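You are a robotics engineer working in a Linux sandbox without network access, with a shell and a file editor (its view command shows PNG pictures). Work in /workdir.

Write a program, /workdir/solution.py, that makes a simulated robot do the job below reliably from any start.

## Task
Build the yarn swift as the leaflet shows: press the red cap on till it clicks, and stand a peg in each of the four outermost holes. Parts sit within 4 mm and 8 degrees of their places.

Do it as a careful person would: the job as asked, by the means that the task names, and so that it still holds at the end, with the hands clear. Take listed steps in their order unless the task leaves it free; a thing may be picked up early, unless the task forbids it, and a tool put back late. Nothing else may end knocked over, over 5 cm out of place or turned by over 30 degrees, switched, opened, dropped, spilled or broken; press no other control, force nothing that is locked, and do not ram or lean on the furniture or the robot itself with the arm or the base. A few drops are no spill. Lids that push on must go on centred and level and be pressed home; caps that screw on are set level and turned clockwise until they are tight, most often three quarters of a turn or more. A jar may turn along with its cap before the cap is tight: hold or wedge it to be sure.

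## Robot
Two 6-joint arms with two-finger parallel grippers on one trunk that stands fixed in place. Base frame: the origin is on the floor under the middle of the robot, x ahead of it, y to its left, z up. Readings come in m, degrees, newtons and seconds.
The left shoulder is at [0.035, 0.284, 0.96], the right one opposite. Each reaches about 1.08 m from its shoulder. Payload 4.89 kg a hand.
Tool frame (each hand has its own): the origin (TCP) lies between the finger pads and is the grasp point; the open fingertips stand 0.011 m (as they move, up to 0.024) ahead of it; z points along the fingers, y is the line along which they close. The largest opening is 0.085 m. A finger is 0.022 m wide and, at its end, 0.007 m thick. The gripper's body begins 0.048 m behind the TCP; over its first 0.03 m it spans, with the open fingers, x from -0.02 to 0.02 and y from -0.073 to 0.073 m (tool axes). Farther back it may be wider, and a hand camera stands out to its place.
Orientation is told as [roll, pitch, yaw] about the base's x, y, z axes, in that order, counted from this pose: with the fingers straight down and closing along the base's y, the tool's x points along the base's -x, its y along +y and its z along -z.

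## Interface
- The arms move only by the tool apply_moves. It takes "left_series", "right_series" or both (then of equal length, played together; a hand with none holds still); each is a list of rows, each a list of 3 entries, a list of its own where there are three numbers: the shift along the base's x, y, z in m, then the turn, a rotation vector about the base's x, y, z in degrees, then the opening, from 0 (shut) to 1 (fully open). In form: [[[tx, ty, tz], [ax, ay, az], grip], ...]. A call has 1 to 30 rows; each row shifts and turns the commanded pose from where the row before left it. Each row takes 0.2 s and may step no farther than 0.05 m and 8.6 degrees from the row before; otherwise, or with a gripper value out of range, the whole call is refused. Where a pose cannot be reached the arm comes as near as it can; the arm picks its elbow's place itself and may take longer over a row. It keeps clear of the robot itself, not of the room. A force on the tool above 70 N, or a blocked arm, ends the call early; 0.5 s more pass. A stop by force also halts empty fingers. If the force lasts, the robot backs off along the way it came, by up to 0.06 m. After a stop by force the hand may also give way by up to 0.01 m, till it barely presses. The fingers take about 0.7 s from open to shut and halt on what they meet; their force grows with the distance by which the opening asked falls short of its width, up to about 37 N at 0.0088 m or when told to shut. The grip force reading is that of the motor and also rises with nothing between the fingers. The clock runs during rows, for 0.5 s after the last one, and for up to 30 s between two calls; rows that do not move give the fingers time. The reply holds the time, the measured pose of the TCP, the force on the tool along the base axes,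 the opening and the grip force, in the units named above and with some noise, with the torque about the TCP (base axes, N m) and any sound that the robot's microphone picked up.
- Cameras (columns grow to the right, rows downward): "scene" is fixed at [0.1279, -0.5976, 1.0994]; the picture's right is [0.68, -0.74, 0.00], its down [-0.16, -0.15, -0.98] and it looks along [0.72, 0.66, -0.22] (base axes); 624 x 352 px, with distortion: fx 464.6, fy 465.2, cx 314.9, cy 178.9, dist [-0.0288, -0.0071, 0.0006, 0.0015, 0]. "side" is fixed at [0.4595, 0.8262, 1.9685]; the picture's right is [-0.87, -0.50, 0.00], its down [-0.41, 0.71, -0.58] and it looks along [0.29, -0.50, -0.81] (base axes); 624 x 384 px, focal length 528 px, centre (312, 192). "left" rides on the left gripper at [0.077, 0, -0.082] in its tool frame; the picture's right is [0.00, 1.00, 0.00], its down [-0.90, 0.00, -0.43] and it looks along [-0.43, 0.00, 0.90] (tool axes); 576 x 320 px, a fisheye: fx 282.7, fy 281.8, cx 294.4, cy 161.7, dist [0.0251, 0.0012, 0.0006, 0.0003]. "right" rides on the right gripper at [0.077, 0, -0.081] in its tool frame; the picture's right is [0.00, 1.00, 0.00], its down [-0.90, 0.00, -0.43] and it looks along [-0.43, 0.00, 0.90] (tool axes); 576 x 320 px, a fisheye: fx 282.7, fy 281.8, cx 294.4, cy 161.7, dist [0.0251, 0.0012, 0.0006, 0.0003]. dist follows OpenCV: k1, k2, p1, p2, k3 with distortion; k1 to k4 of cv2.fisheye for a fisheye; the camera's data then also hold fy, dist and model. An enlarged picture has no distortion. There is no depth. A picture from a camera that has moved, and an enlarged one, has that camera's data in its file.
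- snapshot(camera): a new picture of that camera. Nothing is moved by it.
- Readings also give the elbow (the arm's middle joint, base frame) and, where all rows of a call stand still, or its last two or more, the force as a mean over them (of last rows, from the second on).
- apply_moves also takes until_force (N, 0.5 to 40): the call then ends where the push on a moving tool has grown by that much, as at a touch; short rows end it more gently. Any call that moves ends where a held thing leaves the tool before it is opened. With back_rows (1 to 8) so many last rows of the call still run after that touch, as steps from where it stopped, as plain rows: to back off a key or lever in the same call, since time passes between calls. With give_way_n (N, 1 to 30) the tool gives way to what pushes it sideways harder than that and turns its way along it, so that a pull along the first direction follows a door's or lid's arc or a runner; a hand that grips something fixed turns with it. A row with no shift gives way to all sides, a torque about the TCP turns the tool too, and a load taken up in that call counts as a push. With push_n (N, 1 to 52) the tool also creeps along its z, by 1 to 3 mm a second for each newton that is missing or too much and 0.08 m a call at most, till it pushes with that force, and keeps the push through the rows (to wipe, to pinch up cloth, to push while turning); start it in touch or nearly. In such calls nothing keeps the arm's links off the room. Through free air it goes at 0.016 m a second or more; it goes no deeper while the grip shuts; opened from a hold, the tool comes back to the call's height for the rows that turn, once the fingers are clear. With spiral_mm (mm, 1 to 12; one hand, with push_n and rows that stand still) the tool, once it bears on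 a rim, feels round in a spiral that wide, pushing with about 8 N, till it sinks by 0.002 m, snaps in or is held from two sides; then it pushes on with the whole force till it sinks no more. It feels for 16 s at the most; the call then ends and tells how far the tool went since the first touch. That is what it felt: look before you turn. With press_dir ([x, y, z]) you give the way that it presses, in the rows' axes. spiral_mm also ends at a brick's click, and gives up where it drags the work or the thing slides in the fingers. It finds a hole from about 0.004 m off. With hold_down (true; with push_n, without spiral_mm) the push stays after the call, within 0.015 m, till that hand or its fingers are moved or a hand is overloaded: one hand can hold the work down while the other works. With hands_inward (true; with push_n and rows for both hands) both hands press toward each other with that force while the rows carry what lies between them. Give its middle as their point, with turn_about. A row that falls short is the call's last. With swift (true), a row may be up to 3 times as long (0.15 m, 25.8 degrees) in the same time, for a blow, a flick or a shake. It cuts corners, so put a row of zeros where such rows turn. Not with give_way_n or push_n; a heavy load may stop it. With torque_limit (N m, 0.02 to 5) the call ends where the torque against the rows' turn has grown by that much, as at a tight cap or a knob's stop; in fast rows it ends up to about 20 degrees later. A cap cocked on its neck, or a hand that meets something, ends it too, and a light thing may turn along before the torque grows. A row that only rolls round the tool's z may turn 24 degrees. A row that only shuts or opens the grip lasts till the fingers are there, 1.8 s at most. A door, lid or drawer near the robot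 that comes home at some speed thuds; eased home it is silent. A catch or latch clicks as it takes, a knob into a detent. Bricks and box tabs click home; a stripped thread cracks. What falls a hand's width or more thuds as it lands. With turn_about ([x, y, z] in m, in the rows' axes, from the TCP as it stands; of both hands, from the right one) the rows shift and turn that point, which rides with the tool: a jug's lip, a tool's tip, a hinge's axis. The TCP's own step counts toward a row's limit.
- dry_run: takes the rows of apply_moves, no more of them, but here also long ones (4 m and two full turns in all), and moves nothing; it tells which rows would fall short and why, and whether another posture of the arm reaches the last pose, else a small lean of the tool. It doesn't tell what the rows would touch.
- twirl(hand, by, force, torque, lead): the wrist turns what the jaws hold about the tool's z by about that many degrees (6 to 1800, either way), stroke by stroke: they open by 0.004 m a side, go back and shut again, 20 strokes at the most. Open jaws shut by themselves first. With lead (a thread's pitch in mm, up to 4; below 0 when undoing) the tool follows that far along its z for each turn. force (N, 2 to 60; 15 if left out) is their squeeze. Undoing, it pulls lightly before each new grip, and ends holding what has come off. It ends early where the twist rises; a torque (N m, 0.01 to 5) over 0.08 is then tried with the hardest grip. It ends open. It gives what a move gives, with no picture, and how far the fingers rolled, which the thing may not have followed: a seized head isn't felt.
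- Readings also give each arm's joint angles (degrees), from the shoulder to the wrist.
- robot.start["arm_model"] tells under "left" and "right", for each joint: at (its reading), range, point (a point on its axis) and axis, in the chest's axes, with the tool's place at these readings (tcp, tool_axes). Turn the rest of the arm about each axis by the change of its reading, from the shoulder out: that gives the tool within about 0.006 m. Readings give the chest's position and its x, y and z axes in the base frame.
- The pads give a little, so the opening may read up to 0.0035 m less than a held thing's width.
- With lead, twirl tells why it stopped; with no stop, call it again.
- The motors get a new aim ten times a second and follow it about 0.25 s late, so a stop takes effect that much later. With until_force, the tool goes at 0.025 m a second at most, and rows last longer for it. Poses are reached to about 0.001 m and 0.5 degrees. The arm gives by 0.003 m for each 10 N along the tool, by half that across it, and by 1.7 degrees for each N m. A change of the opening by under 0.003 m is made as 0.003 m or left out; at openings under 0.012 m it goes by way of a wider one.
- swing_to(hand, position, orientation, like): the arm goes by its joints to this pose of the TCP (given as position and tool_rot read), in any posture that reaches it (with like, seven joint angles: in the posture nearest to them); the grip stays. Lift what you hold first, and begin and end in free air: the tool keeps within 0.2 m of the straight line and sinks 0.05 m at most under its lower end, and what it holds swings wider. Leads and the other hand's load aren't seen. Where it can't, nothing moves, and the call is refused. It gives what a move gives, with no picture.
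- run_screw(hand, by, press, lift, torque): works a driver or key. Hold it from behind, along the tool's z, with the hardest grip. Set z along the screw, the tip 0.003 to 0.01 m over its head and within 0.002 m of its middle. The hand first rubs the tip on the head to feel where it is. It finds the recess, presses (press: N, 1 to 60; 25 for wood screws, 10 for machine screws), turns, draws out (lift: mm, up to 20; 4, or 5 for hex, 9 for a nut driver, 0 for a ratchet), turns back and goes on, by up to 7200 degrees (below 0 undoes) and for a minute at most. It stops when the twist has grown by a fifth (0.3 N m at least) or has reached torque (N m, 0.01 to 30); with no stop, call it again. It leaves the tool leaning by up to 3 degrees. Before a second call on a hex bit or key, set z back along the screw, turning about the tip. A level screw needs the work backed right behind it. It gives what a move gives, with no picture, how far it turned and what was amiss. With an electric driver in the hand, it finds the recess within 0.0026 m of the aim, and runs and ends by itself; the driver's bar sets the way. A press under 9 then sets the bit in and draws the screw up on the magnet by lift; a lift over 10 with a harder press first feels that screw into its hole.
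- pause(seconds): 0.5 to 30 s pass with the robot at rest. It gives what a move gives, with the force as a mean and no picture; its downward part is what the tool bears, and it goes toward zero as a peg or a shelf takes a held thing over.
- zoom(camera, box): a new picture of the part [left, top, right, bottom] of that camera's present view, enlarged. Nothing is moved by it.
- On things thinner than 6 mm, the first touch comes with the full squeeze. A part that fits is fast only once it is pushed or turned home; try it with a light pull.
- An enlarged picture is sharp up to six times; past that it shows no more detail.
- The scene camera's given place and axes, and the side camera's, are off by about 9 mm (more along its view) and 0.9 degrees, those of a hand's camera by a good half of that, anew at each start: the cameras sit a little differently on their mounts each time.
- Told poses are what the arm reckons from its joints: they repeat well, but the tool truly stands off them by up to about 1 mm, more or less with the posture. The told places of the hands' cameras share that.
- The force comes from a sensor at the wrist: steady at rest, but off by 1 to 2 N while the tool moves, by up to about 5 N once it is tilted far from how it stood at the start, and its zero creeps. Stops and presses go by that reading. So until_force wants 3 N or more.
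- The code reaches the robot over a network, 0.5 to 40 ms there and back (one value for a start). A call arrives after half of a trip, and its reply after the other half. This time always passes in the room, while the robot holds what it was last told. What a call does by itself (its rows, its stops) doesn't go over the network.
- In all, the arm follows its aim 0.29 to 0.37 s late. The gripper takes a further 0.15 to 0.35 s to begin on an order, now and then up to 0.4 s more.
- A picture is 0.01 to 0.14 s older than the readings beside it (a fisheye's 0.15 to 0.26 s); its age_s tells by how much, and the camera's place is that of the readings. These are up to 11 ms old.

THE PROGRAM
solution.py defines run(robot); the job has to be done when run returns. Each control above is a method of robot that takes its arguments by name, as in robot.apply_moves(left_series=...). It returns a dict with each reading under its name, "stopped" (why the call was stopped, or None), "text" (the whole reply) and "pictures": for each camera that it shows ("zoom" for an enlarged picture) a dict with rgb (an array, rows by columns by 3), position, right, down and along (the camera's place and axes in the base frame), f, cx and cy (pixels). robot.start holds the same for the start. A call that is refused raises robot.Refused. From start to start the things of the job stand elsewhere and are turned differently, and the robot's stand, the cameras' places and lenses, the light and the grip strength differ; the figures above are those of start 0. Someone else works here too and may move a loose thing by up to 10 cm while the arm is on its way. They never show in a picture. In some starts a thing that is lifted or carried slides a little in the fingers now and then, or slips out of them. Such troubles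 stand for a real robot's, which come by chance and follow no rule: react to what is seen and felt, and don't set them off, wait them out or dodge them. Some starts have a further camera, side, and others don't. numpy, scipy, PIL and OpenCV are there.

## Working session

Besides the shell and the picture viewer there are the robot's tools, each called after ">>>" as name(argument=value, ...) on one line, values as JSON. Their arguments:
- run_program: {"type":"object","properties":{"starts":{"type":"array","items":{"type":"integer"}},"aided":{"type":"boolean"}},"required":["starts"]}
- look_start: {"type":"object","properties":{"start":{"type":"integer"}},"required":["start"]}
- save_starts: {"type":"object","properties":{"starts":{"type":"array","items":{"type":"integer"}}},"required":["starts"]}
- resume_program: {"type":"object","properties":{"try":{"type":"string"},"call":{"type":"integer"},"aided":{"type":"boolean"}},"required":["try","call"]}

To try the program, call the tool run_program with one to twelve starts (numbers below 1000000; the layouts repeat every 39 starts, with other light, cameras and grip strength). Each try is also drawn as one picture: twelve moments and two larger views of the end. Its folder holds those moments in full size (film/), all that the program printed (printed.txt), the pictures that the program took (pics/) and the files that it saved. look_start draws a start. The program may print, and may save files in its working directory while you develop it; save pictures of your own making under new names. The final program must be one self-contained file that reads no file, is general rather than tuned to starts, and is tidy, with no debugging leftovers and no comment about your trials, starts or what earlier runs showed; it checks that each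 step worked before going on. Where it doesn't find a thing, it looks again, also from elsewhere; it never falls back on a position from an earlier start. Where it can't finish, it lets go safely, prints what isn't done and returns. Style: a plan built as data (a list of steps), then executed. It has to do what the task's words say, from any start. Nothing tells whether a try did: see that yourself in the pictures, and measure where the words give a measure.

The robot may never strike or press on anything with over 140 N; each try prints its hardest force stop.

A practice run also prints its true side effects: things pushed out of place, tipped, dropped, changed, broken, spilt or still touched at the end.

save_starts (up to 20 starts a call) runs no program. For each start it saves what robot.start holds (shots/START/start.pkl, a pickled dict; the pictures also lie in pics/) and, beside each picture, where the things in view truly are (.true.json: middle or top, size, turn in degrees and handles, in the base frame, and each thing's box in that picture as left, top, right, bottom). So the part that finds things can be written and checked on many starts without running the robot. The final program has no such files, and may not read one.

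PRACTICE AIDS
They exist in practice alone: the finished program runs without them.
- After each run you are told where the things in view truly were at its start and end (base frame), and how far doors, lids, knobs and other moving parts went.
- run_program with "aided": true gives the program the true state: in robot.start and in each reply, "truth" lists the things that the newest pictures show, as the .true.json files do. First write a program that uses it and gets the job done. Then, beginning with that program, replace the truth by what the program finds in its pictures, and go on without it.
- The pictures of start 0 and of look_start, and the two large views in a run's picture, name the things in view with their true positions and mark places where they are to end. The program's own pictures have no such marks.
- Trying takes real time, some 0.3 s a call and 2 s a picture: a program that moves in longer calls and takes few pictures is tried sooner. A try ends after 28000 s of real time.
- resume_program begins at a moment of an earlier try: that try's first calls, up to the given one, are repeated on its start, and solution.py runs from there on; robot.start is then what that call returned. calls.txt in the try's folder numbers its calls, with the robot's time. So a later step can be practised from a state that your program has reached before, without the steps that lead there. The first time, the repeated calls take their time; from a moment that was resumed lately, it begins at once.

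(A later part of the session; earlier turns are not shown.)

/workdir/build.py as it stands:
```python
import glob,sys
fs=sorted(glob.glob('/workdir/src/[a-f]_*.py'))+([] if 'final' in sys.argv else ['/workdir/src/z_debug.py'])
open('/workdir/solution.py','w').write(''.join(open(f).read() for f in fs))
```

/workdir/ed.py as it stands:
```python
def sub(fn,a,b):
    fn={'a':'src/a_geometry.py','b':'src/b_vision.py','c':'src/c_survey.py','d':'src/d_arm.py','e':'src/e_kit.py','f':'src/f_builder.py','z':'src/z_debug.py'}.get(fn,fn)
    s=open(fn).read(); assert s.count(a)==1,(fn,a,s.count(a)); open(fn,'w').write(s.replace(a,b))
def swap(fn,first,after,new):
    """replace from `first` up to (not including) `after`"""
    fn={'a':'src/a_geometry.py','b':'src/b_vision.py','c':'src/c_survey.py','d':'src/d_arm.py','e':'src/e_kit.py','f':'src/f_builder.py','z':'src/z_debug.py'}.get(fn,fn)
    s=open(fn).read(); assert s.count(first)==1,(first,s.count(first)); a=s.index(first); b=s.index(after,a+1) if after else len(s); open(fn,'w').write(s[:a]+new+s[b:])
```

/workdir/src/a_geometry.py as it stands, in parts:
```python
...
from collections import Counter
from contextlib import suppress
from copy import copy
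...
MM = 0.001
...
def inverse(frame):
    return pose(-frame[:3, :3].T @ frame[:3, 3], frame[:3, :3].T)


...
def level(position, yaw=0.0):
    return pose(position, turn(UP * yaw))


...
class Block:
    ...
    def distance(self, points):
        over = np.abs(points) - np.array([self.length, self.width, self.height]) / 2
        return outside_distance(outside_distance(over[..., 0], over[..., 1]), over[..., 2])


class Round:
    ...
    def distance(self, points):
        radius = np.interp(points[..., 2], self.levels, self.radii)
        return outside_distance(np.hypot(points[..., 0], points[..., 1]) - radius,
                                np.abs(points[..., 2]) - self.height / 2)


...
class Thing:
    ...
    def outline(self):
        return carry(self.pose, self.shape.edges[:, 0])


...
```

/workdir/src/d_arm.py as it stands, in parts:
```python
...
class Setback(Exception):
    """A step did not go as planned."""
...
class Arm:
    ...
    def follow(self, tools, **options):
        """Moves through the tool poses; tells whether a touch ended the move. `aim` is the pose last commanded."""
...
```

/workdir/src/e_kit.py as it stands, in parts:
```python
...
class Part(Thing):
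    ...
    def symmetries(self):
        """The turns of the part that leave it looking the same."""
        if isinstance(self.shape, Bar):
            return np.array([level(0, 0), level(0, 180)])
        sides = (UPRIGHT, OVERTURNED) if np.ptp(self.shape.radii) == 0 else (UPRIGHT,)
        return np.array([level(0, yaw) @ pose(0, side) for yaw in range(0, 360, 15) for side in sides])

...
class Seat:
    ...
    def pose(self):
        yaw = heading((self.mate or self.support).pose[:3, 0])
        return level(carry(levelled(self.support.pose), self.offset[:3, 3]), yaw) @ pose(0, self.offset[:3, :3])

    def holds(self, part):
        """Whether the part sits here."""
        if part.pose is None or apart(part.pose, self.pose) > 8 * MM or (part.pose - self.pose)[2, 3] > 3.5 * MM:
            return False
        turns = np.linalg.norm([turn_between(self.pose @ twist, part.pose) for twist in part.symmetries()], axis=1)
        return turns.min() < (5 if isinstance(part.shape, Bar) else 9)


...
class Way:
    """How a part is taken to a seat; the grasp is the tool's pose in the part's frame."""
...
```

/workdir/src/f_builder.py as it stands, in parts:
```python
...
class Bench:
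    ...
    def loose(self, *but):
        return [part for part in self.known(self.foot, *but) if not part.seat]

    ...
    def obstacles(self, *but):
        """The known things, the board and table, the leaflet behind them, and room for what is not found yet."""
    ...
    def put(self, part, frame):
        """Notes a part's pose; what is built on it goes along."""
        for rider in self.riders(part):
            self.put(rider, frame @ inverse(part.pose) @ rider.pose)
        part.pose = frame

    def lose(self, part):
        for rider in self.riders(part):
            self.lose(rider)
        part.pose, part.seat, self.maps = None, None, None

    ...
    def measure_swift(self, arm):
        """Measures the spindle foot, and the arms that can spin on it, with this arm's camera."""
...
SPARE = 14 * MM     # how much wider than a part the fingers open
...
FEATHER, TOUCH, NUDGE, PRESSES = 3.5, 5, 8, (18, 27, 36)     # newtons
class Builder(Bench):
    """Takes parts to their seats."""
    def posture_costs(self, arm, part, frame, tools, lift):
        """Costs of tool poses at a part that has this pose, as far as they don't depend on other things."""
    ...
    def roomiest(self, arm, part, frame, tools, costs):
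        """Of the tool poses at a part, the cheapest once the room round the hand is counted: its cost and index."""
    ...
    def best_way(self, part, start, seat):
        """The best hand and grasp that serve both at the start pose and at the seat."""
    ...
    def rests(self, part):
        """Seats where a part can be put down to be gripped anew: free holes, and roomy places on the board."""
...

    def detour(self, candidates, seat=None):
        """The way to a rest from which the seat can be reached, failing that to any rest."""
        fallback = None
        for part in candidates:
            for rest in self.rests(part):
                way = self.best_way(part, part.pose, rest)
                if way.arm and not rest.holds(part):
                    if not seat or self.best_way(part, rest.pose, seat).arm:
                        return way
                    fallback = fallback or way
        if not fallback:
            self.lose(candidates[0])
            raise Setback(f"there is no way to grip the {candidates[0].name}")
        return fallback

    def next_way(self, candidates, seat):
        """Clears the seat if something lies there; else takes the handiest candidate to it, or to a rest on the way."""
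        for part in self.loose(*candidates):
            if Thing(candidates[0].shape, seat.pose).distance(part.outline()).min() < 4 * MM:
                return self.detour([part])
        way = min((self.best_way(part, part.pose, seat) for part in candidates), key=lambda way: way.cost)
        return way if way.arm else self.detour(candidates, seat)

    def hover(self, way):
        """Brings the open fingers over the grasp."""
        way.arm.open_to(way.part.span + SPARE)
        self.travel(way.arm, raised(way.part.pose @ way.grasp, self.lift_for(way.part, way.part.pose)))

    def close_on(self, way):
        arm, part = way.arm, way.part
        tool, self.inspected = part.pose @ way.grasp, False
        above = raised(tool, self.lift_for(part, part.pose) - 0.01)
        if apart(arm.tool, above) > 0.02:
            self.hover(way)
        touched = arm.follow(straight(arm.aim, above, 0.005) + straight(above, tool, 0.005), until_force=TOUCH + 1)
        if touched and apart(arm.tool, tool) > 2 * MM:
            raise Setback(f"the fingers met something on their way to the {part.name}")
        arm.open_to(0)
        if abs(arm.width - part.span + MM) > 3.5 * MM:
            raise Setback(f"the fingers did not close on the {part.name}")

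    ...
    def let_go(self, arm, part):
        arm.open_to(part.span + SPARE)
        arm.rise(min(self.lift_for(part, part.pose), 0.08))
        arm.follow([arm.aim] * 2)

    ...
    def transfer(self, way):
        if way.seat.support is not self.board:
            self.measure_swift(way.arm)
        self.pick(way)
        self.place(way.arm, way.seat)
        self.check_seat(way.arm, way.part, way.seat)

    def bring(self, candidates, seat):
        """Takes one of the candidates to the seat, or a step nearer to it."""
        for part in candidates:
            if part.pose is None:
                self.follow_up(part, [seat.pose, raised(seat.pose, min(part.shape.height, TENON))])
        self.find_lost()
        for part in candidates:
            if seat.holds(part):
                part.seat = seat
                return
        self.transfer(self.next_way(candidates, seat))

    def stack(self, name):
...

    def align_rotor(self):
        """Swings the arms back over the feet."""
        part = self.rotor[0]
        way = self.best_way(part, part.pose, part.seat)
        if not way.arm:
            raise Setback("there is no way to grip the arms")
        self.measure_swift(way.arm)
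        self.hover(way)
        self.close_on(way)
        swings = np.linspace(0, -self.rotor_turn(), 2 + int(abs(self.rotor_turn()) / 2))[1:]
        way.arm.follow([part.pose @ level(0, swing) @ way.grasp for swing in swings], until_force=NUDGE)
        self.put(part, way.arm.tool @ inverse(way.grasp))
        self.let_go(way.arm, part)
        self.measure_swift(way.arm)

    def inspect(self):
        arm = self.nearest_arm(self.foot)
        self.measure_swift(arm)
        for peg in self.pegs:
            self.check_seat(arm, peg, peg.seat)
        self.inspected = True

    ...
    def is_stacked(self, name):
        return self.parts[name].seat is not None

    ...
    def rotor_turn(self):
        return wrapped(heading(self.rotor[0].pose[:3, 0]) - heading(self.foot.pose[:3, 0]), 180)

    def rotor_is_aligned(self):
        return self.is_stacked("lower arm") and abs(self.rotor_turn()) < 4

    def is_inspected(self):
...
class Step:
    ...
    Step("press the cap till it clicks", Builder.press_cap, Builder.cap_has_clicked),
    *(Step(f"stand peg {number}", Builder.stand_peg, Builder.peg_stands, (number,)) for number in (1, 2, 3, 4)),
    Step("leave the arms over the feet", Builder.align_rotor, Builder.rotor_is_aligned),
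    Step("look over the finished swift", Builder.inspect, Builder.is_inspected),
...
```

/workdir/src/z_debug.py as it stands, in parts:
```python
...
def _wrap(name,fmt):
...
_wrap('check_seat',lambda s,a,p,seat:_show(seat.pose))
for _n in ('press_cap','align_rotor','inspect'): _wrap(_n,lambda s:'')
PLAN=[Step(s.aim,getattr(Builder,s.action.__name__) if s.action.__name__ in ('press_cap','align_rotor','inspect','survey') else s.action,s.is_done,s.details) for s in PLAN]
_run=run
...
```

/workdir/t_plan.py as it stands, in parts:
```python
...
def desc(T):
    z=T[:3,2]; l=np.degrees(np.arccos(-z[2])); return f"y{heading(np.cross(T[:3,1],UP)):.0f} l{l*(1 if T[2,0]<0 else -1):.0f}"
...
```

```bash
cd /workdir && cat src/b_vision.py src/c_survey.py; cat t_map.py ed.py
```

```text
# ---------------------------------------------------------------- pictures and edge fitting

VIEW_SPREAD = (0.8, 0.8, 0.8, 0.25, 0.25, 0.25)     # by how much views from different postures may disagree


def sample(image, pixels):
    """Bilinear samples of an image at pixels of shape (rows, columns, 2)."""
    pixels = pixels.astype(np.float32)
    return cv2.remap(image, pixels[..., 0], pixels[..., 1], cv2.INTER_LINEAR)


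def told_frame(picture):
    axes = np.stack([picture["right"], picture["down"], picture["along"]], 1)
    return pose(picture["position"], Rotation.from_matrix(axes).as_matrix())


def to_pixels(lens, points):
    """Pixels of points that are given in the camera's axes."""
    x, y, z = np.moveaxis(points, -1, 0)
    if lens.get("model") == "fisheye":
        radius = np.maximum(np.hypot(x, y), 1e-9)
        angle = np.arctan2(radius, z)
        scale = angle * np.polyval([*lens["dist"][::-1], 1], np.minimum(angle, 1.6) ** 2) / radius
    else:
        scale = 1 / np.maximum(z, 1e-3)
    return np.stack([lens["f"] * x * scale + lens["cx"], lens.get("fy", lens["f"]) * y * scale + lens["cy"]], -1) - 0.5


class Sight:
    """What a hand camera can see; `mount` is where that camera truly sits against its told place."""

    def __init__(self, lens, told, mount, tool, width, load):
        self.lens, self.told, self.mount, self.tool, self.load = lens, told, mount, tool, load
        self.size = np.array(lens["rgb"].shape[1::-1])
        balls = gripper_balls(width)
        balls = balls[balls[:, 2] > -0.08]
        self.fingers, self.finger_radii = carry(tool, balls[:, :3]), balls[:, 3] + 2 * MM

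    @property
    def frame(self):
        return self.told @ self.mount

    @property
    def eye(self):
        return self.frame[:3, 3]

    def pixels(self, points):
        return to_pixels(self.lens, carry(inverse(self.frame), points))

    def pixels_per_mm(self, point):
        return self.lens["f"] * MM / np.linalg.norm(point - self.eye)

    def frames(self, pixels, margin=3):
        return np.all((pixels > margin) & (pixels < self.size - 1 - margin), -1)

    def shows(self, points, thing, others):
        """Which of a thing's points are in the picture and hidden neither by the fingers, their load, nor a thing."""
        ranges = np.linalg.norm(points - self.eye, axis=1)
        rays = (points - self.eye) / ranges[:, None]
        fingers = self.fingers - self.eye
        along = rays @ fingers.T
        grazed = (fingers ** 2).sum(1) - along ** 2 < self.finger_radii ** 2
        covered = np.any(grazed & (along < ranges[:, None] + 2 * MM), 1) & (thing.shape is not PADS)
        shown = self.frames(self.pixels(points)) & ~covered
        steps = np.minimum(np.r_[1, 2, 3.5, 5:80:3, 80:330:7] * MM, ranges[shown, None])
        path = points[shown, None] - steps[..., None] * rays[shown, None]
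        clear = np.ones(len(path), bool)
        load = [self.load] if self.load and self.load.shape is not thing.shape else []
        for body in (thing, *others, *load):
            if len(path) and body.distance(path[::5, ::4]).min() < 0.025:
                clear &= body.distance(path).min(1) > -0.3 * MM
        shown[shown] = clear
        return shown

    def facing(self, thing):
        """The thing's edge samples that face the camera, and which of them belong to an outline."""
        rows = thing.shape.edges
        sight = carry(inverse(thing.pose), self.eye) - rows[:, 0]
        first, second = (np.sum(rows[:, column] * unit(sight), 1) for column in (2, 3))
        fold = np.sum(rows[:, 2] * rows[:, 3], 1)
        outline = (first * second < 0) | ((fold > 0.9999) & (first > 0.15))
        wanted = outline | ((fold < 0.8) & (first > 0) & (second > 0))
        return rows[wanted], outline[wanted]

    def edges(self, thing, others):
        """Of the edge samples that face the camera, those that nothing hides."""
        rows, outline = self.facing(thing)
        shown = self.shows(carry(thing.pose, rows[:, 0]), thing, others)
        return rows[shown], outline[shown]

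    def trace(self, frame, rows):
        """Pixels of edge samples and the edges' normals there."""
        pixels = self.pixels(carry(frame, rows[:, 0]))
        along = unit(self.pixels(carry(frame, rows[:, 0] + 0.1 * MM * rows[:, 1])) - pixels)
        return pixels, along[:, ::-1] * [1, -1]


class View(Sight):
    """A picture of a hand camera, prepared for finding edges."""

    def __init__(self, picture, *hand):
        super().__init__(picture, told_frame(picture), *hand)
        self.rgb = cv2.GaussianBlur(picture["rgb"].astype(np.float32), (0, 0), 1.0)
        self.slopes = [cv2.Sobel(self.rgb, -1, *order, scale=1 / 8) for order in ((1, 0), (0, 1))]
        self.steepness = np.sqrt(sum((slope ** 2).sum(2) for slope in self.slopes))
        self.faint = max(1.0, 2.5 * np.median(self.steepness))

    def nearest_edges(self, pixels, normals, reach):
        """For each sample the offset to the likeliest edge along its normal, and how clear that edge is."""
        offsets = np.arange(-reach - 1, reach + 1.1, 0.5)
        probes = pixels[:, None] + offsets[:, None] * normals[:, None]
        across, down = (sample(slope, probes) for slope in self.slopes)
        nx, ny = normals[:, None, :1], normals[:, None, 1:]
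        rise = np.linalg.norm(across * nx + down * ny, axis=2)
        skew = np.linalg.norm(across * ny - down * nx, axis=2)
        left, middle, right = rise[:, :-4], rise[:, 2:-2], rise[:, 4:]
        peak = (middle >= rise[:, 1:-3]) & (middle > rise[:, 3:-1]) & (middle > self.faint)
        peak &= middle > 1.5 * skew[:, 2:-2]
        clarity = peak * middle / (middle + 2 * self.faint)
        best = np.argmax(clarity * np.exp(-(offsets[2:-2] / reach) ** 2), 1)
        left, middle, right, clarity = (a[np.arange(len(best)), best] for a in (left, middle, right, clarity))
        fraction = np.clip((right - left) / np.maximum(2 * (2 * middle - left - right), 1e-6), -0.5, 0.5)
        return offsets[2:-2][best] + fraction, clarity

    def edge_directions(self, blur):
        """A blurred map of the doubled angle of the picture's edges."""
        across, down = self.slopes
        doubled = np.dstack([(across ** 2 - down ** 2).sum(2), 2 * (across * down).sum(2)])
        return cv2.GaussianBlur(doubled / (self.steepness ** 2 + (2 * self.faint) ** 2)[..., None], (0, 0), blur)


@dataclass
class Fit:
    pose: np.ndarray
    support: float
    matches: list = field(default_factory=list)


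def sweep(views, thing, others, spread, axes):
    """The pose within the spread whose edges lie best on the pictures' edges, by a narrowing random search."""
    traced, rng = [], np.random.default_rng(0)
    for view in views:
        rows, outline = view.edges(thing, others)
        keep = rng.permutation(len(rows))[:160]
        if len(keep):
            nx, ny = view.trace(thing.pose, rows[keep])[1].T
            doubled = np.stack([nx * nx - ny * ny, 2 * nx * ny], 1) * (0.5 + 0.5 * outline[keep, None])
            traced.append((view, rows[keep, 0] @ thing.pose[:3, :3].T, doubled))
    if not traced:
        return thing.pose
    changes = rng.normal(size=(1500, 6)) * spread
    changes[0] = 0
    for share in (0.3, 0.18, 0.1, 0.05):
        turns = Rotation.from_rotvec(changes[:, 3:] @ axes.T, degrees=True).as_matrix()
        origins = thing.pose[:3, 3] + changes[:, :3] @ axes.T * MM
        scores = 0
        for view, points, doubled in traced:
            blur = np.clip(share * spread[:3].max() * view.pixels_per_mm(thing.pose[:3, 3]) * 0.6, 1.5, 12)
            pixels = view.pixels(points @ turns.transpose(0, 2, 1) + origins[:, None])
            scores = scores + np.sum(sample(view.edge_directions(blur), pixels) * doubled, (1, 2))
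        best = changes[np.argsort(-scores)[:30]]
        changes = np.r_[best, best[rng.integers(30, size=700)] + rng.normal(size=(700, 6)) * spread * share]
    return nudged(thing.pose, best[0], axes)


def match_edges(views, thing, others, reach):
    """Pairs the thing's edge samples with picture edges within reach (mm); also the share that lies on one."""
    matches, found, expected = [], 0.0, 0.0
    for view in views:
        rows, outline = view.edges(thing, others)
        if len(rows):
            pixels, normals = view.trace(thing.pose, rows)
            scale = view.pixels_per_mm(thing.pose[:3, 3])
            offsets, clarity = view.nearest_edges(pixels, normals, max(2, round(reach * scale)))
            on_edge = (clarity > 0) & (np.abs(offsets) < 0.8 + 0.15 * scale)
            found += np.sum(on_edge * (0.3 + 0.7 * outline))
            expected += np.sum(0.3 + 0.7 * outline)
            matches.append((view, rows[:, 0], pixels + offsets[:, None] * normals, normals, clarity))
    return matches, found / max(expected, 40)


def misfit(matches, frame):
    return np.concatenate([np.sum((view.pixels(carry(frame, points)) - pixels) * normals, 1)
                           for view, points, pixels, normals, _ in matches])


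def settle(errors_of, matches, start, spread, slack):
    """Robust least squares for a change that is expected within the spread; slack is in pixels."""
    change = np.array(start, float)
    clarity = np.concatenate([match[4] for match in matches])
    for _ in range(4):
        errors = errors_of(change)
        slopes = np.stack([(errors_of(change + 0.01 * step) - errors) / 0.01 for step in np.eye(len(change))], 1)
        weights = clarity / (1 + (errors / slack) ** 2) ** 2 / slack ** 2 * min(1, 60 * len(matches) / len(errors))
        change -= np.linalg.solve(slopes.T @ (slopes * weights[:, None]) + np.diag(spread ** -2.0),
                                  slopes.T @ (weights * errors) + change / spread ** 2)
    return change


def polish(views, thing, others, spread, axes, expected):
    """Moves the thing onto the pictures' edges, holding it to the expected pose as the spread says."""
    change = change_between(expected, thing.pose, axes)
    scale = max(view.pixels_per_mm(expected[:3, 3]) for view in views)
    for reach in (1.6, 1.0, 0.6, 0.4):
        matches, _ = match_edges(views, thing, others, reach)
        if not matches:
            return Fit(expected, 0.0)
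        change = settle(lambda c: misfit(matches, nudged(expected, c, axes)), matches, change, spread,
                        max(0.8, 0.4 * reach * scale))
        thing.pose = nudged(expected, change, axes)
    matches, support = match_edges(views, thing, others, 0.4)
    return Fit(thing.pose, support, matches)


def fit(views, shape, guess, spread, others=(), axes=np.eye(3)):
    """The best fitting pose of a shape near the guess; spread is in mm and degrees along the axes."""
    spread = np.array(spread, float)
    starts = (guess, sweep(views, Thing(shape, guess), others, spread, axes))
    best = max((polish(views, Thing(shape, start), others, spread, axes, guess) for start in starts),
               key=lambda candidate: candidate.support)
    if len(views) == 1 or best.support < 0.25:
        return best
    singles = [fit([view], shape, best.pose, np.maximum(VIEW_SPREAD, spread / 5), others, axes) for view in views]
    singles = [single for single in singles if single.matches]
    matches = [single.matches[0] for single in singles]
    change = settle(lambda c: misfit(matches, nudged(guess, c, axes)), matches, change_between(guess, best.pose, axes),
                    spread, 3 * views[0].pixels_per_mm(guess[:3, 3]))
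    support = np.average([single.support for single in singles], weights=[len(match[1]) for match in matches])
    return Fit(nudged(guess, change, axes), support, matches)


def calibrate(views):
    """Corrects the views' common camera mount so that the open fingertips lie where they show, if they do."""
    mount = views[0].mount
    fits = [fit([view], PADS, view.tool, (7, 7, 7, 0.4, 0.4, 0.4)) for view in views]
    matches = [match for found in fits if found.support > 0.7 for match in found.matches]
    if not matches:
        return False

    def errors_of(change):
        mount[:] = nudged(np.eye(4), change)
        return np.concatenate([misfit([match], match[0].tool) for match in matches])

    change = np.zeros(6)
    for slack in (30, 3, 0.3):
        change = settle(errors_of, matches, change, np.array([8, 8, 8, 1, 1, 1]), slack)
    mount[:] = nudged(np.eye(4), change)
    return True


# ---------------------------------------------------------------- finding things on the table

CELL = 3 * MM
MAP_X, MAP_Y = np.arange(0.45, 1.2, CELL), np.arange(-0.7, 0.7, CELL)
TINT_OF_LOG_RGB = np.array([[1, -1, 0], [0, 1, -1], [1 / 9, 1 / 9, 1 / 9]], np.float32).T
TINTS = {"dark wood": (0.25, 0.18, -0.07), "light wood": (0.17, 0.26, 0.03), "brass": (0.2, 0.65, -0.04),
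         "red": (0.6, 0.0, -0.08), "white": (0.0, 0.0, 0.13)}


def map_points(height):
    return np.stack(np.meshgrid(MAP_X, MAP_Y, [height], indexing="ij"), -1)[:, :, 0]


def contrast_kernel(outline, gap, band, solid=True):
    """Averages a map inside the outline (or along its inner edge) and subtracts the band around it."""
    half = int((np.abs(outline).max() + gap + band) / CELL) + 2
    inside = np.zeros((2 * half + 1,) * 2, np.uint8)
    cv2.fillConvexPoly(inside, cv2.convexHull(np.round(outline[:, 1::-1] / CELL + half).astype(np.int32)), 1)
    away = (ndimage.distance_transform_edt(1 - inside) - ndimage.distance_transform_edt(inside)) * CELL
    core, ring = (away < 0) & (solid | (away >= -band)), (away > gap) & (away <= gap + band)
    return (core / core.sum() - ring / ring.sum()).astype(np.float32)


class Survey:
    """Overview pictures merged into colour maps of the table as seen from above."""

    def __init__(self, views, height):
        self.views, self.height, self.background = views, height, 0
        self.pictures = [self.tinted(view) for view in views]
        coarse = cv2.resize(self.merged(height), None, fx=1 / 6, fy=1 / 6, interpolation=cv2.INTER_AREA)
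        self.background = cv2.resize(ndimage.median_filter(coarse, (13, 15, 1)), (len(MAP_Y), len(MAP_X)))

    def tinted(self, view):
        """The picture's tints against its commonest one, with a fourth channel that is zero on the fingers."""
        free = np.ones(view.rgb.shape[:2], np.float32)
        for centre, radius in zip(view.fingers, view.finger_radii):
            size = 1.3 * radius / MM * view.pixels_per_mm(centre) + 2
            cv2.circle(free, view.pixels(centre).astype(int).tolist(), int(size), 0, -1)
        picture = np.dstack([np.log(view.rgb + 4) @ TINT_OF_LOG_RGB, free])
        middle = sample(picture, view.pixels(map_points(self.height)[75:185:3, 100:370:3]))
        picture[..., :3] -= np.median(middle[middle[..., 3] > 0.99], 0)[:3]
        return picture

    def merged(self, height, known=()):
        """The cells' tints against their surroundings, from the pictures in which no known thing covers them."""
        points, total, weights = map_points(height), 0, 1e-6
        for view, picture in zip(self.views, self.pictures):
            picture = picture.copy()
            for thing in known:
                hull = cv2.convexHull(view.pixels(thing.outline()).astype(np.int32))
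                cv2.polylines(cv2.fillConvexPoly(picture, hull, 0), [hull], True, 0, 3)
            seen = sample(picture, view.pixels(points))
            weight = (seen[..., 3:] > 0.99) * unit(view.eye - points)[..., 2:] ** 4
            total, weights = total + weight * (seen[..., :3] - self.background), weights + weight
        return (total / weights).astype(np.float32)

    def likeness(self, colour, heights, known):
        """From 0 to 1, how much each cell has this colour at all of these heights over the board."""
        tints = np.mean([self.merged(self.height + height, known) for height in heights], 0)
        wanted = np.array(TINTS[colour], np.float32)
        strength = np.clip(tints @ wanted / (wanted @ wanted), 0, 1)
        return (strength * np.clip((unit(tints) @ unit(wanted) - 0.6) / 0.3, 0, 1)).astype(np.float32)

    def board(self, shape):
        """The board's pose: it is less green than the table round it."""
        redness = np.clip(self.merged(self.height)[..., 0], -0.08, 0.05)
        best = (-np.inf, None)
        for yaw in np.arange(-30, 31, 1.5):
            kernel = contrast_kernel(shape.edges[:, 0] @ turn(UP * yaw).T, 0, 15 * MM, solid=False)
            scores = cv2.filter2D(redness, -1, kernel, borderType=cv2.BORDER_CONSTANT)
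            row, column = np.unravel_index(scores.argmax(), scores.shape)
            if scores.max() > best[0]:
                best = (scores.max(), level((MAP_X[row], MAP_Y[column], self.height - shape.height / 2), yaw))
        return best[1]

    def spots(self, thing, stance, allowed, known):
        """Scores and places on the board of what looks like the thing in this stance, among the allowed cells."""
        outline = thing.shape.edges[:, 0] @ stance.T
        rise = -outline[:, 2].min()
        heights = np.arange(0.5, 2, 0.4) * rise if rise > 30 * MM else [rise + 9 * MM]
        likeness = self.likeness(thing.colour, heights, known)
        length, width = np.ptp(outline[:, :2], axis=0)
        yaws = np.arange(-90, 90, 4) if length > 1.5 * width else [0]
        outline *= 0.85 if length < 0.06 else 1
        kernels = (contrast_kernel(outline @ turn(UP * yaw).T, 10 * MM, 12 * MM) for yaw in yaws)
        scores = np.stack([cv2.filter2D(likeness, -1, kernel) for kernel in kernels])
        best = scores.max(0) * allowed
        peaks = np.argwhere((best == ndimage.maximum_filter(best, 15)) & (best > 0.12))
        return [(best[row, column], level((MAP_X[row], MAP_Y[column], self.height), yaws[scores[:, row, column].argmax()]))
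                for row, column in peaks]
exec(open('t_plan.py').read().split("if __name__")[0])
import io,contextlib,copy as cp
Builder.transfer=fake; Builder.lose=lambda s,p:None
def swing(self,angle):
    self.put(self.rotor[0],self.rotor[0].pose@level(0,angle-self.rotor_turn())); self.note='r'
Builder.swing_rotor=swing
name,stance=sys.argv[1:3]; rng=np.random.default_rng(0)
for s in map(int,sys.argv[3:]):
    b=world(s); b.t=time.time(); steps=[st for st in PLAN[3:-3] if st.action is not Builder.press_cap]
    idx=[i for i,st in enumerate(steps) if st.details==((name,) if name!='peg' else (4,))][0]
    with contextlib.redirect_stdout(io.StringIO()):
        for st in steps[:idx]:
            for _ in range(4):
                if not st.is_done(b,*st.details): st.action(b,*st.details)
    part=b.parts[name] if name!='peg' else [p for p in b.pegs if not p.seat][0]; st=steps[idx]
    keep={p:(p.pose,p.seat) for p in b.parts.values()}; S=dict(over=OVERTURNED,lying=LYING[0],up=UPRIGHT)[stance]
    print(name,stance,s,b.foot.pose[:2,3])
    for x in np.arange(.15,-.23,-.03):
        row=''
        for y in np.arange(0,-.5,-.025):
            for p,(a,c) in keep.items(): p.pose,p.seat=a,c
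            xy=b.foot.pose[:2,3]+(x,y); on=b.board.distance(np.r_[xy,.745][None])[0]<0
            P=level((*xy,.749 if on else .741),rng.uniform(-180,180))@b.standing(part,S)
            if min(o.distance(Thing(part.shape,P).outline()).min() for o in b.others(part))<.006: row+=' .'; continue
            part.pose=P; n=0; b.note=''
            try:
                with contextlib.redirect_stdout(io.StringIO()):
                    while not st.is_done(b,*st.details) and n<7: st.action(b,*st.details); n+=1
                row+=(b.note or ' ')+(str(n) if n<7 else 'L')
            except Setback: row+=' X'
        print(f"{x:5.2f}",row,flush=True)
def sub(fn,a,b):
    fn={'a':'src/a_geometry.py','b':'src/b_vision.py','c':'src/c_survey.py','d':'src/d_arm.py','e':'src/e_kit.py','f':'src/f_builder.py','z':'src/z_debug.py'}.get(fn,fn)
    s=open(fn).read(); assert s.count(a)==1,(fn,a,s.count(a)); open(fn,'w').write(s.replace(a,b))
def swap(fn,first,after,new):
    """replace from `first` up to (not including) `after`"""
    fn={'a':'src/a_geometry.py','b':'src/b_vision.py','c':'src/c_survey.py','d':'src/d_arm.py','e':'src/e_kit.py','f':'src/f_builder.py','z':'src/z_debug.py'}.get(fn,fn)
    s=open(fn).read(); assert s.count(first)==1,(first,s.count(first)); a=s.index(first); b=s.index(after,a+1) if after else len(s); open(fn,'w').write(s[:a]+new+s[b:])
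```

```bash
cd /workdir && cat t_plan.py; cat ctx.sh; ls shots | head -80; ls runs | tail -30
```

```text
exec(open('dev.py').read()); from truth import *
def world(s):
    class R: start=pickle.load(open(f'shots/{s}/start.pkl','rb'))
    b=Builder(R); T,sp=truth_of(s); b.height=.749
    b.board.pose=level((sp[0]+.005,sp[1],.7445)); b.foot.pose=level((*sp,.763),-45); k=0
    for t in T:
        n={'cross foot':'cross foot','swift hub':'hub','brass collar':'collar','spindle cap':'cap'}.get(t['name'])
        P=level(t['centre'],t['yaw'] if n=='cross foot' else 0)
        if t['name']=='swift arm': n='lower arm' if t['tilt']<90 else 'upper arm'
        elif t['name']=='yarn peg': k+=1; n=f'peg {k}'
        elif n and t['tilt']>60: P=level(t['centre'],t['yaw'])@pose(0,LYING[0])
        elif n and t['tilt']>5: P=P@pose(0,turn([0,-t['tilt'],0]))
        if n: b.parts[n].pose=P
    b.find_all(); return b
def desc(T):
    z=T[:3,2]; l=np.degrees(np.arccos(-z[2])); return f"y{heading(np.cross(T[:3,1],UP)):.0f} l{l*(1 if T[2,0]<0 else -1):.0f}"
def fake(self,way):
    way.arm.load,way.arm.hold=way.part,inverse(way.grasp); way.twist=self.best_twist(way.arm,way.seat); way.arm.load=None
    a,b=way.part.pose@way.grasp,way.seat.pose@way.twist@way.grasp
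    near=min((Thing(way.part.shape,way.seat.pose).distance(o.outline()).min(),o.name) for o in self.loose(way.part)) if self.loose(way.part) else (1,)
    if near[0]<0.02: print('      NEAR',near)
    print(f"   {way.part.name:10s} {way.arm.side[0]} cost {way.cost:.1f} pick {desc(a)} place {desc(b)} at {way.seat.pose[:2,3]} tcp {way.grasp[:3,3]*1e3} {'REST' if way.seat.support is self.board else ''} {time.time()-self.t:.1f}s"); self.t=time.time()
    way.part.pose=way.seat.pose@way.twist; way.part.seat=None if way.seat.support is self.board else way.seat
if __name__=='__main__':
  Builder.transfer=fake
  for s in map(int,sys.argv[1:]):
    b=world(s); print(s,b.foot.pose[:2,3]); b.t=time.time()
    for st in PLAN[3:-2]:
        try:
            if st.action is Builder.press_cap: a,p=b.best_press(); print('   press',a.side,desc(p)); continue
            if st.action is Builder.align_rotor: w=b.best_way(b.rotor[0],b.rotor[0].pose@level(0,10),b.rotor[0].seat); print('   align',w.cost,w.arm and (w.arm.side,desc(b.rotor[0].pose@w.grasp),w.grasp[:3,3])); continue
            for _ in range(4):
                if not st.is_done(b,*st.details): st.action(b,*st.details)
        except Setback as e: print('   FAIL',st.aim,e)
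#!/bin/bash
# ctx.sh run pattern before after
grep -B${3:-4} -A${4:-1} -E "$2" runs/$1/debug.txt | grep -v "!! transfer" | sed -e 's/  */ /g' -e "s/'until_force'/uf/; s/, 'spiral_mm': 3, 'press_dir': \[0, 0, -1\]//; s/the commanded pose is now the measured one//; s/stopped in row/stop/" | cut -c1-${5:-230}
0
1
10
11
12
13
14
15
16
17
18
19
2
3
4
5
6
7
8
9
012_start16
012_start17
012_start18
012_start19
012_start8
012_start9
013_start14
014_start14
015_start10
015_start11
015_start12
015_start13
015_start14
015_start15
015_start16
015_start17
015_start8
015_start9
016_start39
016_start40
016_start41
016_start42
016_start43
016_start44
016_start45
016_start46
016_start48
016_start51
016_start55
016_start56
```

View /workdir/start0/pics/000_side.png

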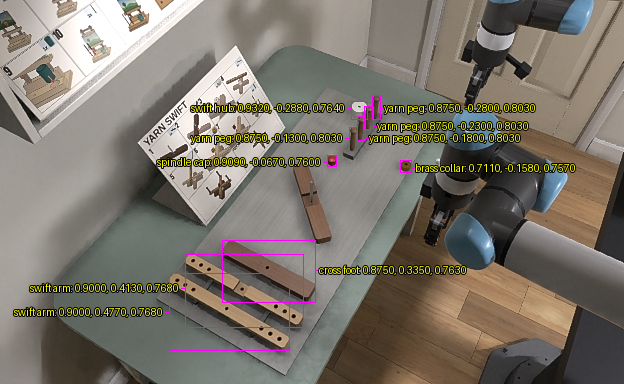

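```bash
cd /workdir && grep -l ALIGN_ROTOR runs/*/debug.txt | head; cp -r src src_v16
python3 - <<'E'
from ed import *
swap('f','    def detour(self','    def hover(self','''    def detour(self, candidates, seat=None):
        """The way to a rest from which the seat can be reached, failing that to any rest."""
        fallback = Way()
        for part in candidates:
            for rest in self.rests(part):
                way = self.best_way(part, part.pose, rest)
                if way.arm and not rest.holds(part):
                    if not seat or self.best_way(part, rest.pose, seat).arm:
                        return way
                    fallback = fallback if fallback.arm else way
        return fallback

    def next_way(self, candidates, seat):
        """Clears the seat if something lies there; else takes the handiest candidate to it, or to a rest on the way."""
        for part in self.loose(*candidates):
            if Thing(candidates[0].shape, seat.pose).distance(part.outline()).min() < 4 * MM:
                return self.detour([part])
        way = min((self.best_way(part, part.pose, seat) for part in candidates), key=lambda way: way.cost)
        return way if way.arm else self.detour(candidates, seat)

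    @contextmanager
    def imagining_swing(self, angle):
        """For planning: takes the arms to be swung round the spindle by this angle."""
        part, start = self.rotor[0], self.rotor[0].pose
        self.put(part, start @ level(0, angle))
        yield
        self.put(part, start)

    def best_swing(self, angle):
        """The best hand and grasp for swinging the arms round the spindle by this angle, if they touch nothing."""
        part, best = self.rotor[0], Way()
        grips, grip_costs = part.grips()
        grasps = np.concatenate(part.symmetries()[:, None] @ grips)
        for arm in self.arms:
            costs = np.tile(grip_costs, 2)
            for swing in np.linspace(0, angle, 10):
                with self.imagining_swing(swing):
                    if any(bar.distance(other.outline()).min() < 5 * MM
                           for bar in self.rotor if bar.seat for other in self.loose()):
                        return best
                    costs += self.posture_costs(arm, part, part.pose, part.pose @ grasps, 0.08) / 5
                    usable = np.flatnonzero(np.isfinite(costs))
                    gaps = arm.gaps(part.pose @ grasps[usable], self.obstacles(part), part.span + SPARE)
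                    costs[usable[gaps.min(1) < 5 * MM]] = np.inf
            cost, index = self.roomiest(arm, part, part.pose, part.pose @ grasps, costs)
            if cost < best.cost:
                best = Way(cost, arm, part, part.seat, grasps[index])
        return best

''')
sub('f','''        self.transfer(self.next_way(candidates, seat))
''','''        way = self.next_way(candidates, seat)
        if not way.arm and self.make_room(candidates, seat):
            way = self.next_way(candidates, seat)
        if not way.arm:
            self.lose(candidates[0])
            raise Setback(f"there is no way to grip the {candidates[0].name}")
        self.transfer(way)
''')
sub('f','''    def bring(self, candidates, seat):
''','''    def swing_rotor(self, angle):
        """Grips the lower arm and leads it round the spindle by this angle."""
        way, part = self.best_swing(angle), self.rotor[0]
        if not way.arm:
            raise Setback("there is no way to swing the arms")
        self.measure_swift(way.arm)
        self.hover(way)
        self.close_on(way)
        swings = np.linspace(0, angle, 2 + int(abs(angle) / 2))[1:]
        way.arm.follow([part.pose @ level(0, swing) @ way.grasp for swing in swings], until_force=NUDGE)
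        self.put(part, way.arm.tool @ inverse(way.grasp))
        self.let_go(way.arm, part)
        self.measure_swift(way.arm)

    def make_room(self, candidates, seat):
        """Swings the arms aside if it is they that keep the hand from the candidates; tells whether it did."""
        for angle in (30, -30, 45, -45) if self.rotor[0].seat else ():
            with self.imagining_swing(angle):
                helps = self.next_way(candidates, seat).arm
            if helps and self.best_swing(angle).arm:
                self.swing_rotor(angle)
                return True
        return False

    def bring(self, candidates, seat):
''')
swap('f','    def align_rotor(self):','    def inspect(self','''    def align_rotor(self, _tolerance):
        self.swing_rotor(-self.rotor_turn())

''')
sub('f','''    def rotor_is_aligned(self):
        return self.is_stacked("lower arm") and abs(self.rotor_turn()) < 4
''','''    def rotor_is_aligned(self, tolerance):
        return self.is_stacked("lower arm") and abs(self.rotor_turn()) < tolerance
''')
sub('f','''    *(Step(f"stand peg''','''    Step("bring the arms near the feet", Builder.align_rotor, Builder.rotor_is_aligned, (15,)),
    *(Step(f"stand peg''')
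sub('f','''Builder.align_rotor, Builder.rotor_is_aligned),''','''Builder.align_rotor, Builder.rotor_is_aligned, (4,)),''')
sub('a','from contextlib import suppress','from contextlib import contextmanager, suppress')
sub('z',"""for _n in ('press_cap','align_rotor','inspect'): _wrap(_n,lambda s:'')""","""for _n in ('press_cap','inspect'): _wrap(_n,lambda s:'')
_wrap('swing_rotor',lambda s,a:a)""")
sub('z',"""('press_cap','align_rotor','inspect','survey')""","""('press_cap','inspect','survey')""")
sub('t_map.py',"self.rotor[0].pose@level(0,angle-self.rotor_turn())","self.rotor[0].pose@level(0,angle)")
sub('t_plan.py',"""w=b.best_way(b.rotor[0],b.rotor[0].pose@level(0,10),b.rotor[0].seat); print('   align',w.cost,w.arm and (w.arm.side,desc(b.rotor[0].pose@w.grasp),w.grasp[:3,3])); continue""",
"""
                for an in ((-45,-30,30,45) if st.details[0]>10 else (-10,10)):
                    with b.imagining_swing(an):
                        t=time.time(); w=b.best_swing(-an); print('   align',an,round(w.cost,1),w.arm and (w.arm.side,desc(b.rotor[0].pose@w.grasp),w.grasp[:3,3]),f'{time.time()-t:.1f}s')
                continue""")
E
python3 build.py; head -5 dev.py; time python3 t_plan.py 0 3 7
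```

```text
runs/012_start12/debug.txt
import glob,pickle,sys,time
for f in sorted(glob.glob('/workdir/src/[a-f]_*.py')): exec(compile(open(f).read(),f,'exec'))
np.set_printoptions(precision=2,suppress=True,linewidth=170)
def draw(view,thing,others=(),img=None):
    im=view.lens['rgb'].copy() if img is None else img
0 [0.89 0.1 ]
   cross foot l cost 4.9 pick y0 l-0 place y45 l-0 at [0.89 0.1 ] tcp [-45.     0.    20.48]  0.2s
   hub        r cost 5.3 pick y90 l25 place y30 l25 at [0.89 0.1 ] tcp [ -0.   -10.06  21.58]  0.9s
   lower arm  l cost 4.6 pick y0 l-0 place y-45 l-0 at [0.89 0.1 ] tcp [-45.    0.   18.2]  0.2s
   upper arm  l cost 4.9 pick y0 l-0 place y45 l-0 at [0.89 0.1 ] tcp [-45.    0.   18.2]  0.3s
   collar     l cost 4.4 pick y-30 l10 place y-45 l10 at [0.89 0.1 ] tcp [-2.74  1.58 20.92]  0.2s
   cap        r cost 5.0 pick y45 l20 place y30 l20 at [0.89 0.1 ] tcp [-5.45 -5.45 19.16]  0.5s
   press left y0 l10
   align -45 4.3 ('left', 'y-90 l-0', array([-0.04,  0.  ,  0.02])) 0.7s
   align -30 4.1 ('left', 'y-75 l-0', array([-0.04,  0.  ,  0.02])) 0.7s
   align 30 3.8 ('left', 'y-15 l-0', array([-0.04,  0.  ,  0.02])) 0.7s
   align 45 3.8 ('left', 'y0 l-0', array([-0.04,  0.  ,  0.02])) 0.7s
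   peg 1      l cost 1.9 pick y-30 l30 place y-0 l30 at [0.99 0.2 ] tcp [-3.9   2.25  7.81]  5.8s
   peg 4      r cost 2.8 pick y15 l40 place y30 l40 at [ 0.99 -0.01] tcp [-5.6  -1.5   6.91]  2.4s
   peg 3      r cost 1.9 pick y15 l30 place y30 l30 at [0.78 0.2 ] tcp [-4.35 -1.17  7.81]  1.4s
   peg 2      l cost 2.3 pick y-30 l35 place y-15 l35 at [ 0.78 -0.01] tcp [-4.48  2.59  7.39]  0.3s
   align -10 4.0 ('left', 'y-55 l-0', array([-0.04,  0.  ,  0.02])) 0.5s
   align 10 3.9 ('left', 'y-35 l-0', array([-0.04,  0.  ,  0.02])) 0.5s
3 [0.89 0.04]
   cross foot l cost 4.5 pick y10 l15 place y45 l15 at [0.89 0.04] tcp [48.75 -0.   13.99]  0.2s
   hub        r cost 2.8 pick y60 l20 place y30 l20 at [0.89 0.04] tcp [-2.36 -4.09 12.98]  0.2s
   lower arm  l cost 4.6 pick y0 l-0 place y-45 l-0 at [0.89 0.04] tcp [-45.    0.   18.2]  0.3s
   upper arm  l cost 4.8 pick y0 l15 place y45 l15 at [0.89 0.04] tcp [-50.75   0.    21.44]  0.2s
   collar     r cost 5.0 pick y0 l15 place y45 l15 at [0.89 0.04] tcp [-5.75  0.   21.44]  0.2s
   cap        r cost 4.2 pick y-15 l15 place y30 l15 at [0.89 0.04] tcp [-5.13  1.37 17.82]  0.2s
   press left y-15 l10
   align -45 4.4 ('left', 'y-90 l10', array([-0.05,  0.  ,  0.02])) 0.6s
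   align -30 4.3 ('left', 'y-75 l10', array([-0.05,  0.  ,  0.02])) 0.6s
   align 30 3.8 ('left', 'y-15 l-0', array([-0.04,  0.  ,  0.02])) 0.8s
   align 45 3.8 ('left', 'y0 l-0', array([-0.04,  0.  ,  0.02])) 0.8s
   peg 1      l cost 2.3 pick y-30 l35 place y-15 l35 at [0.99 0.15] tcp [-4.48  2.59  7.39]  5.6s
   peg 4      r cost 2.3 pick y15 l35 place y15 l35 at [ 0.99 -0.06] tcp [-5.   -1.34  7.39]  1.6s
   peg 3      r cost 1.9 pick y15 l30 place y30 l30 at [0.78 0.15] tcp [-4.35 -1.17  7.81]  2.0s
   peg 2      r cost 1.9 pick y0 l30 place y15 l30 at [ 0.78 -0.06] tcp [-4.51  0.    7.81]  0.3s
   align -10 4.1 ('left', 'y-55 l-0', array([-0.04,  0.  ,  0.02])) 0.5s
   align 10 3.9 ('left', 'y-35 l-0', array([-0.04,  0.  ,  0.02])) 0.4s
7 [0.83 0.04]
   cross foot l cost 4.2 pick y11 l10 place y45 l10 at [0.83 0.04] tcp [47.51 -0.   14.26]  0.3s
   hub        l cost 2.5 pick y-45 l10 place y-15 l10 at [0.83 0.04] tcp [-1.7  1.7 13.6]  0.3s
   lower arm  l cost 4.6 pick y0 l-0 place y-45 l-0 at [0.83 0.04] tcp [-45.    0.   18.2]  0.3s
   upper arm  l cost 4.9 pick y0 l-0 place y45 l-0 at [0.83 0.04] tcp [-45.    0.   18.2]  0.2s
   collar     r cost 4.4 pick y-15 l10 place y45 l10 at [0.83 0.04] tcp [-3.05  0.82 20.92]  0.2s
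   cap        r cost 3.5 pick y0 l10 place y15 l10 at [0.83 0.04] tcp [-3.56  0.   18.21]  0.2s
   press left y-15 l10
   align -45 4.2 ('left', 'y-90 l-0', array([-0.04,  0.  ,  0.02])) 0.8s
   align -30 4.1 ('left', 'y-75 l-0', array([-0.04,  0.  ,  0.02])) 0.7s
   align 30 3.8 ('left', 'y-15 l-0', array([-0.04,  0.  ,  0.02])) 0.8s
   align 45 3.8 ('left', 'y0 l-0', array([-0.04,  0.  ,  0.02])) 0.6s
   peg 1      l cost 1.9 pick y-30 l30 place y-15 l30 at [0.94 0.15] tcp [-3.9   2.25  7.81]  5.7s
   peg 4      r cost 1.9 pick y15 l30 place y15 l30 at [ 0.94 -0.06] tcp [-4.35 -1.17  7.81]  2.4s
   peg 3      r cost 1.9 pick y15 l30 place y30 l30 at [0.73 0.15] tcp [-4.35 -1.17  7.81]  1.1s
   peg 2      l cost 2.1 pick y-45 l30 place y-30 l30 at [ 0.73 -0.06] tcp [-3.19  3.19  7.81]  0.2s
   align -10 4.0 ('left', 'y-55 l-0', array([-0.04,  0.  ,  0.02])) 0.5s
   align 10 3.9 ('left', 'y-35 l-0', array([-0.04,  0.  ,  0.02])) 0.5s
real	0m37.812s
user	0m37.562s
sys	0m0.319s
```

```bash
cd /workdir && (timeout 560 python3 t_map.py cap up 0 7 > tmp/m1.txt 2>&1 &) ; timeout 560 python3 t_map.py collar up 3 > tmp/m2.txt 2>&1; sleep 5; cat tmp/m1.txt tmp/m2.txt
```

```text
cap up 0 [0.89 0.1 ]
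 0.15  1 1 X Xr1r1 1 1 1 1 1 1 1 1 1 1 1 1 1 1
 0.12  1 1 X .r1r1 1 1 1 1 1 1 1 1 1 1 1 1 1 1
 0.09  X X . . .r1 1 1 1 1 1 1 1 1 1 1 1 1 1 1
collar up 3 [0.89 0.04]
 0.15  X X Xr1r1r1 1 1 1 1 1 1 1 1 1 1 1 1 1 1
 0.12  1 Xr1 . Xr1 1 1 1 1 1 1 1 1 1 1 1 1 1 1
 0.09  X X . . .r1 1 1 1 1 1 1 1 1 1 1 1 1 1 1
 0.06  . . . . . 1 1 1 1 1 1 1 1 1 1 1 1 1 1 1
<string>:16: RuntimeWarning: invalid value encountered in arccos
 0.03  . . . . 1 1 1 1 1 2 2 2 1 1 1 1 1 1 1 1
 0.00  . . . 1 1 1 1 1 . . . . . . . . . 1 1 1
-0.03  . . . . 1 1 1 1 . . . . . . . . . 1 1 1
-0.06  . . . . . 1 1 1 1 1 1 1 1 1 1 1 1 1 1 1
-0.09  1 1 . . .r1 1 1 1 1 1 1 1 1 1 1 1 1 1 1
-0.12  1 1 1 .r1 1 1 1 1 1 1 1 1 1 1 1 . . 1 1
-0.15  1 1 1 1 1 1 1 1 1 1 1 1 1 1 1 1 . . . 1
-0.18  1 1 1 1 1 1 1 1 1 1 1 1 1 1 1 1 1 1 1 1
-0.21  1 1 1 1 1 1 1 1 1 1 1 1 1 1 1 1 1 1 1 1
```

```bash
cd /workdir && pkill -f t_map.py; python3 build.py && cat >> solution.py <<'E'
_bring=Builder.bring
def _b2(s,c,seat):
    if c[0].name=='collar' and not getattr(s,'_sw',0):
        s._sw=1; an=[45,-45,30,-30][int(s.foot.pose[1,3]*1e4)%4]
        if s.best_swing(an).arm: s.swing_rotor(an)
    return _bring(s,c,seat)
Builder.bring=_b2
E
```

```text
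(no output)
```

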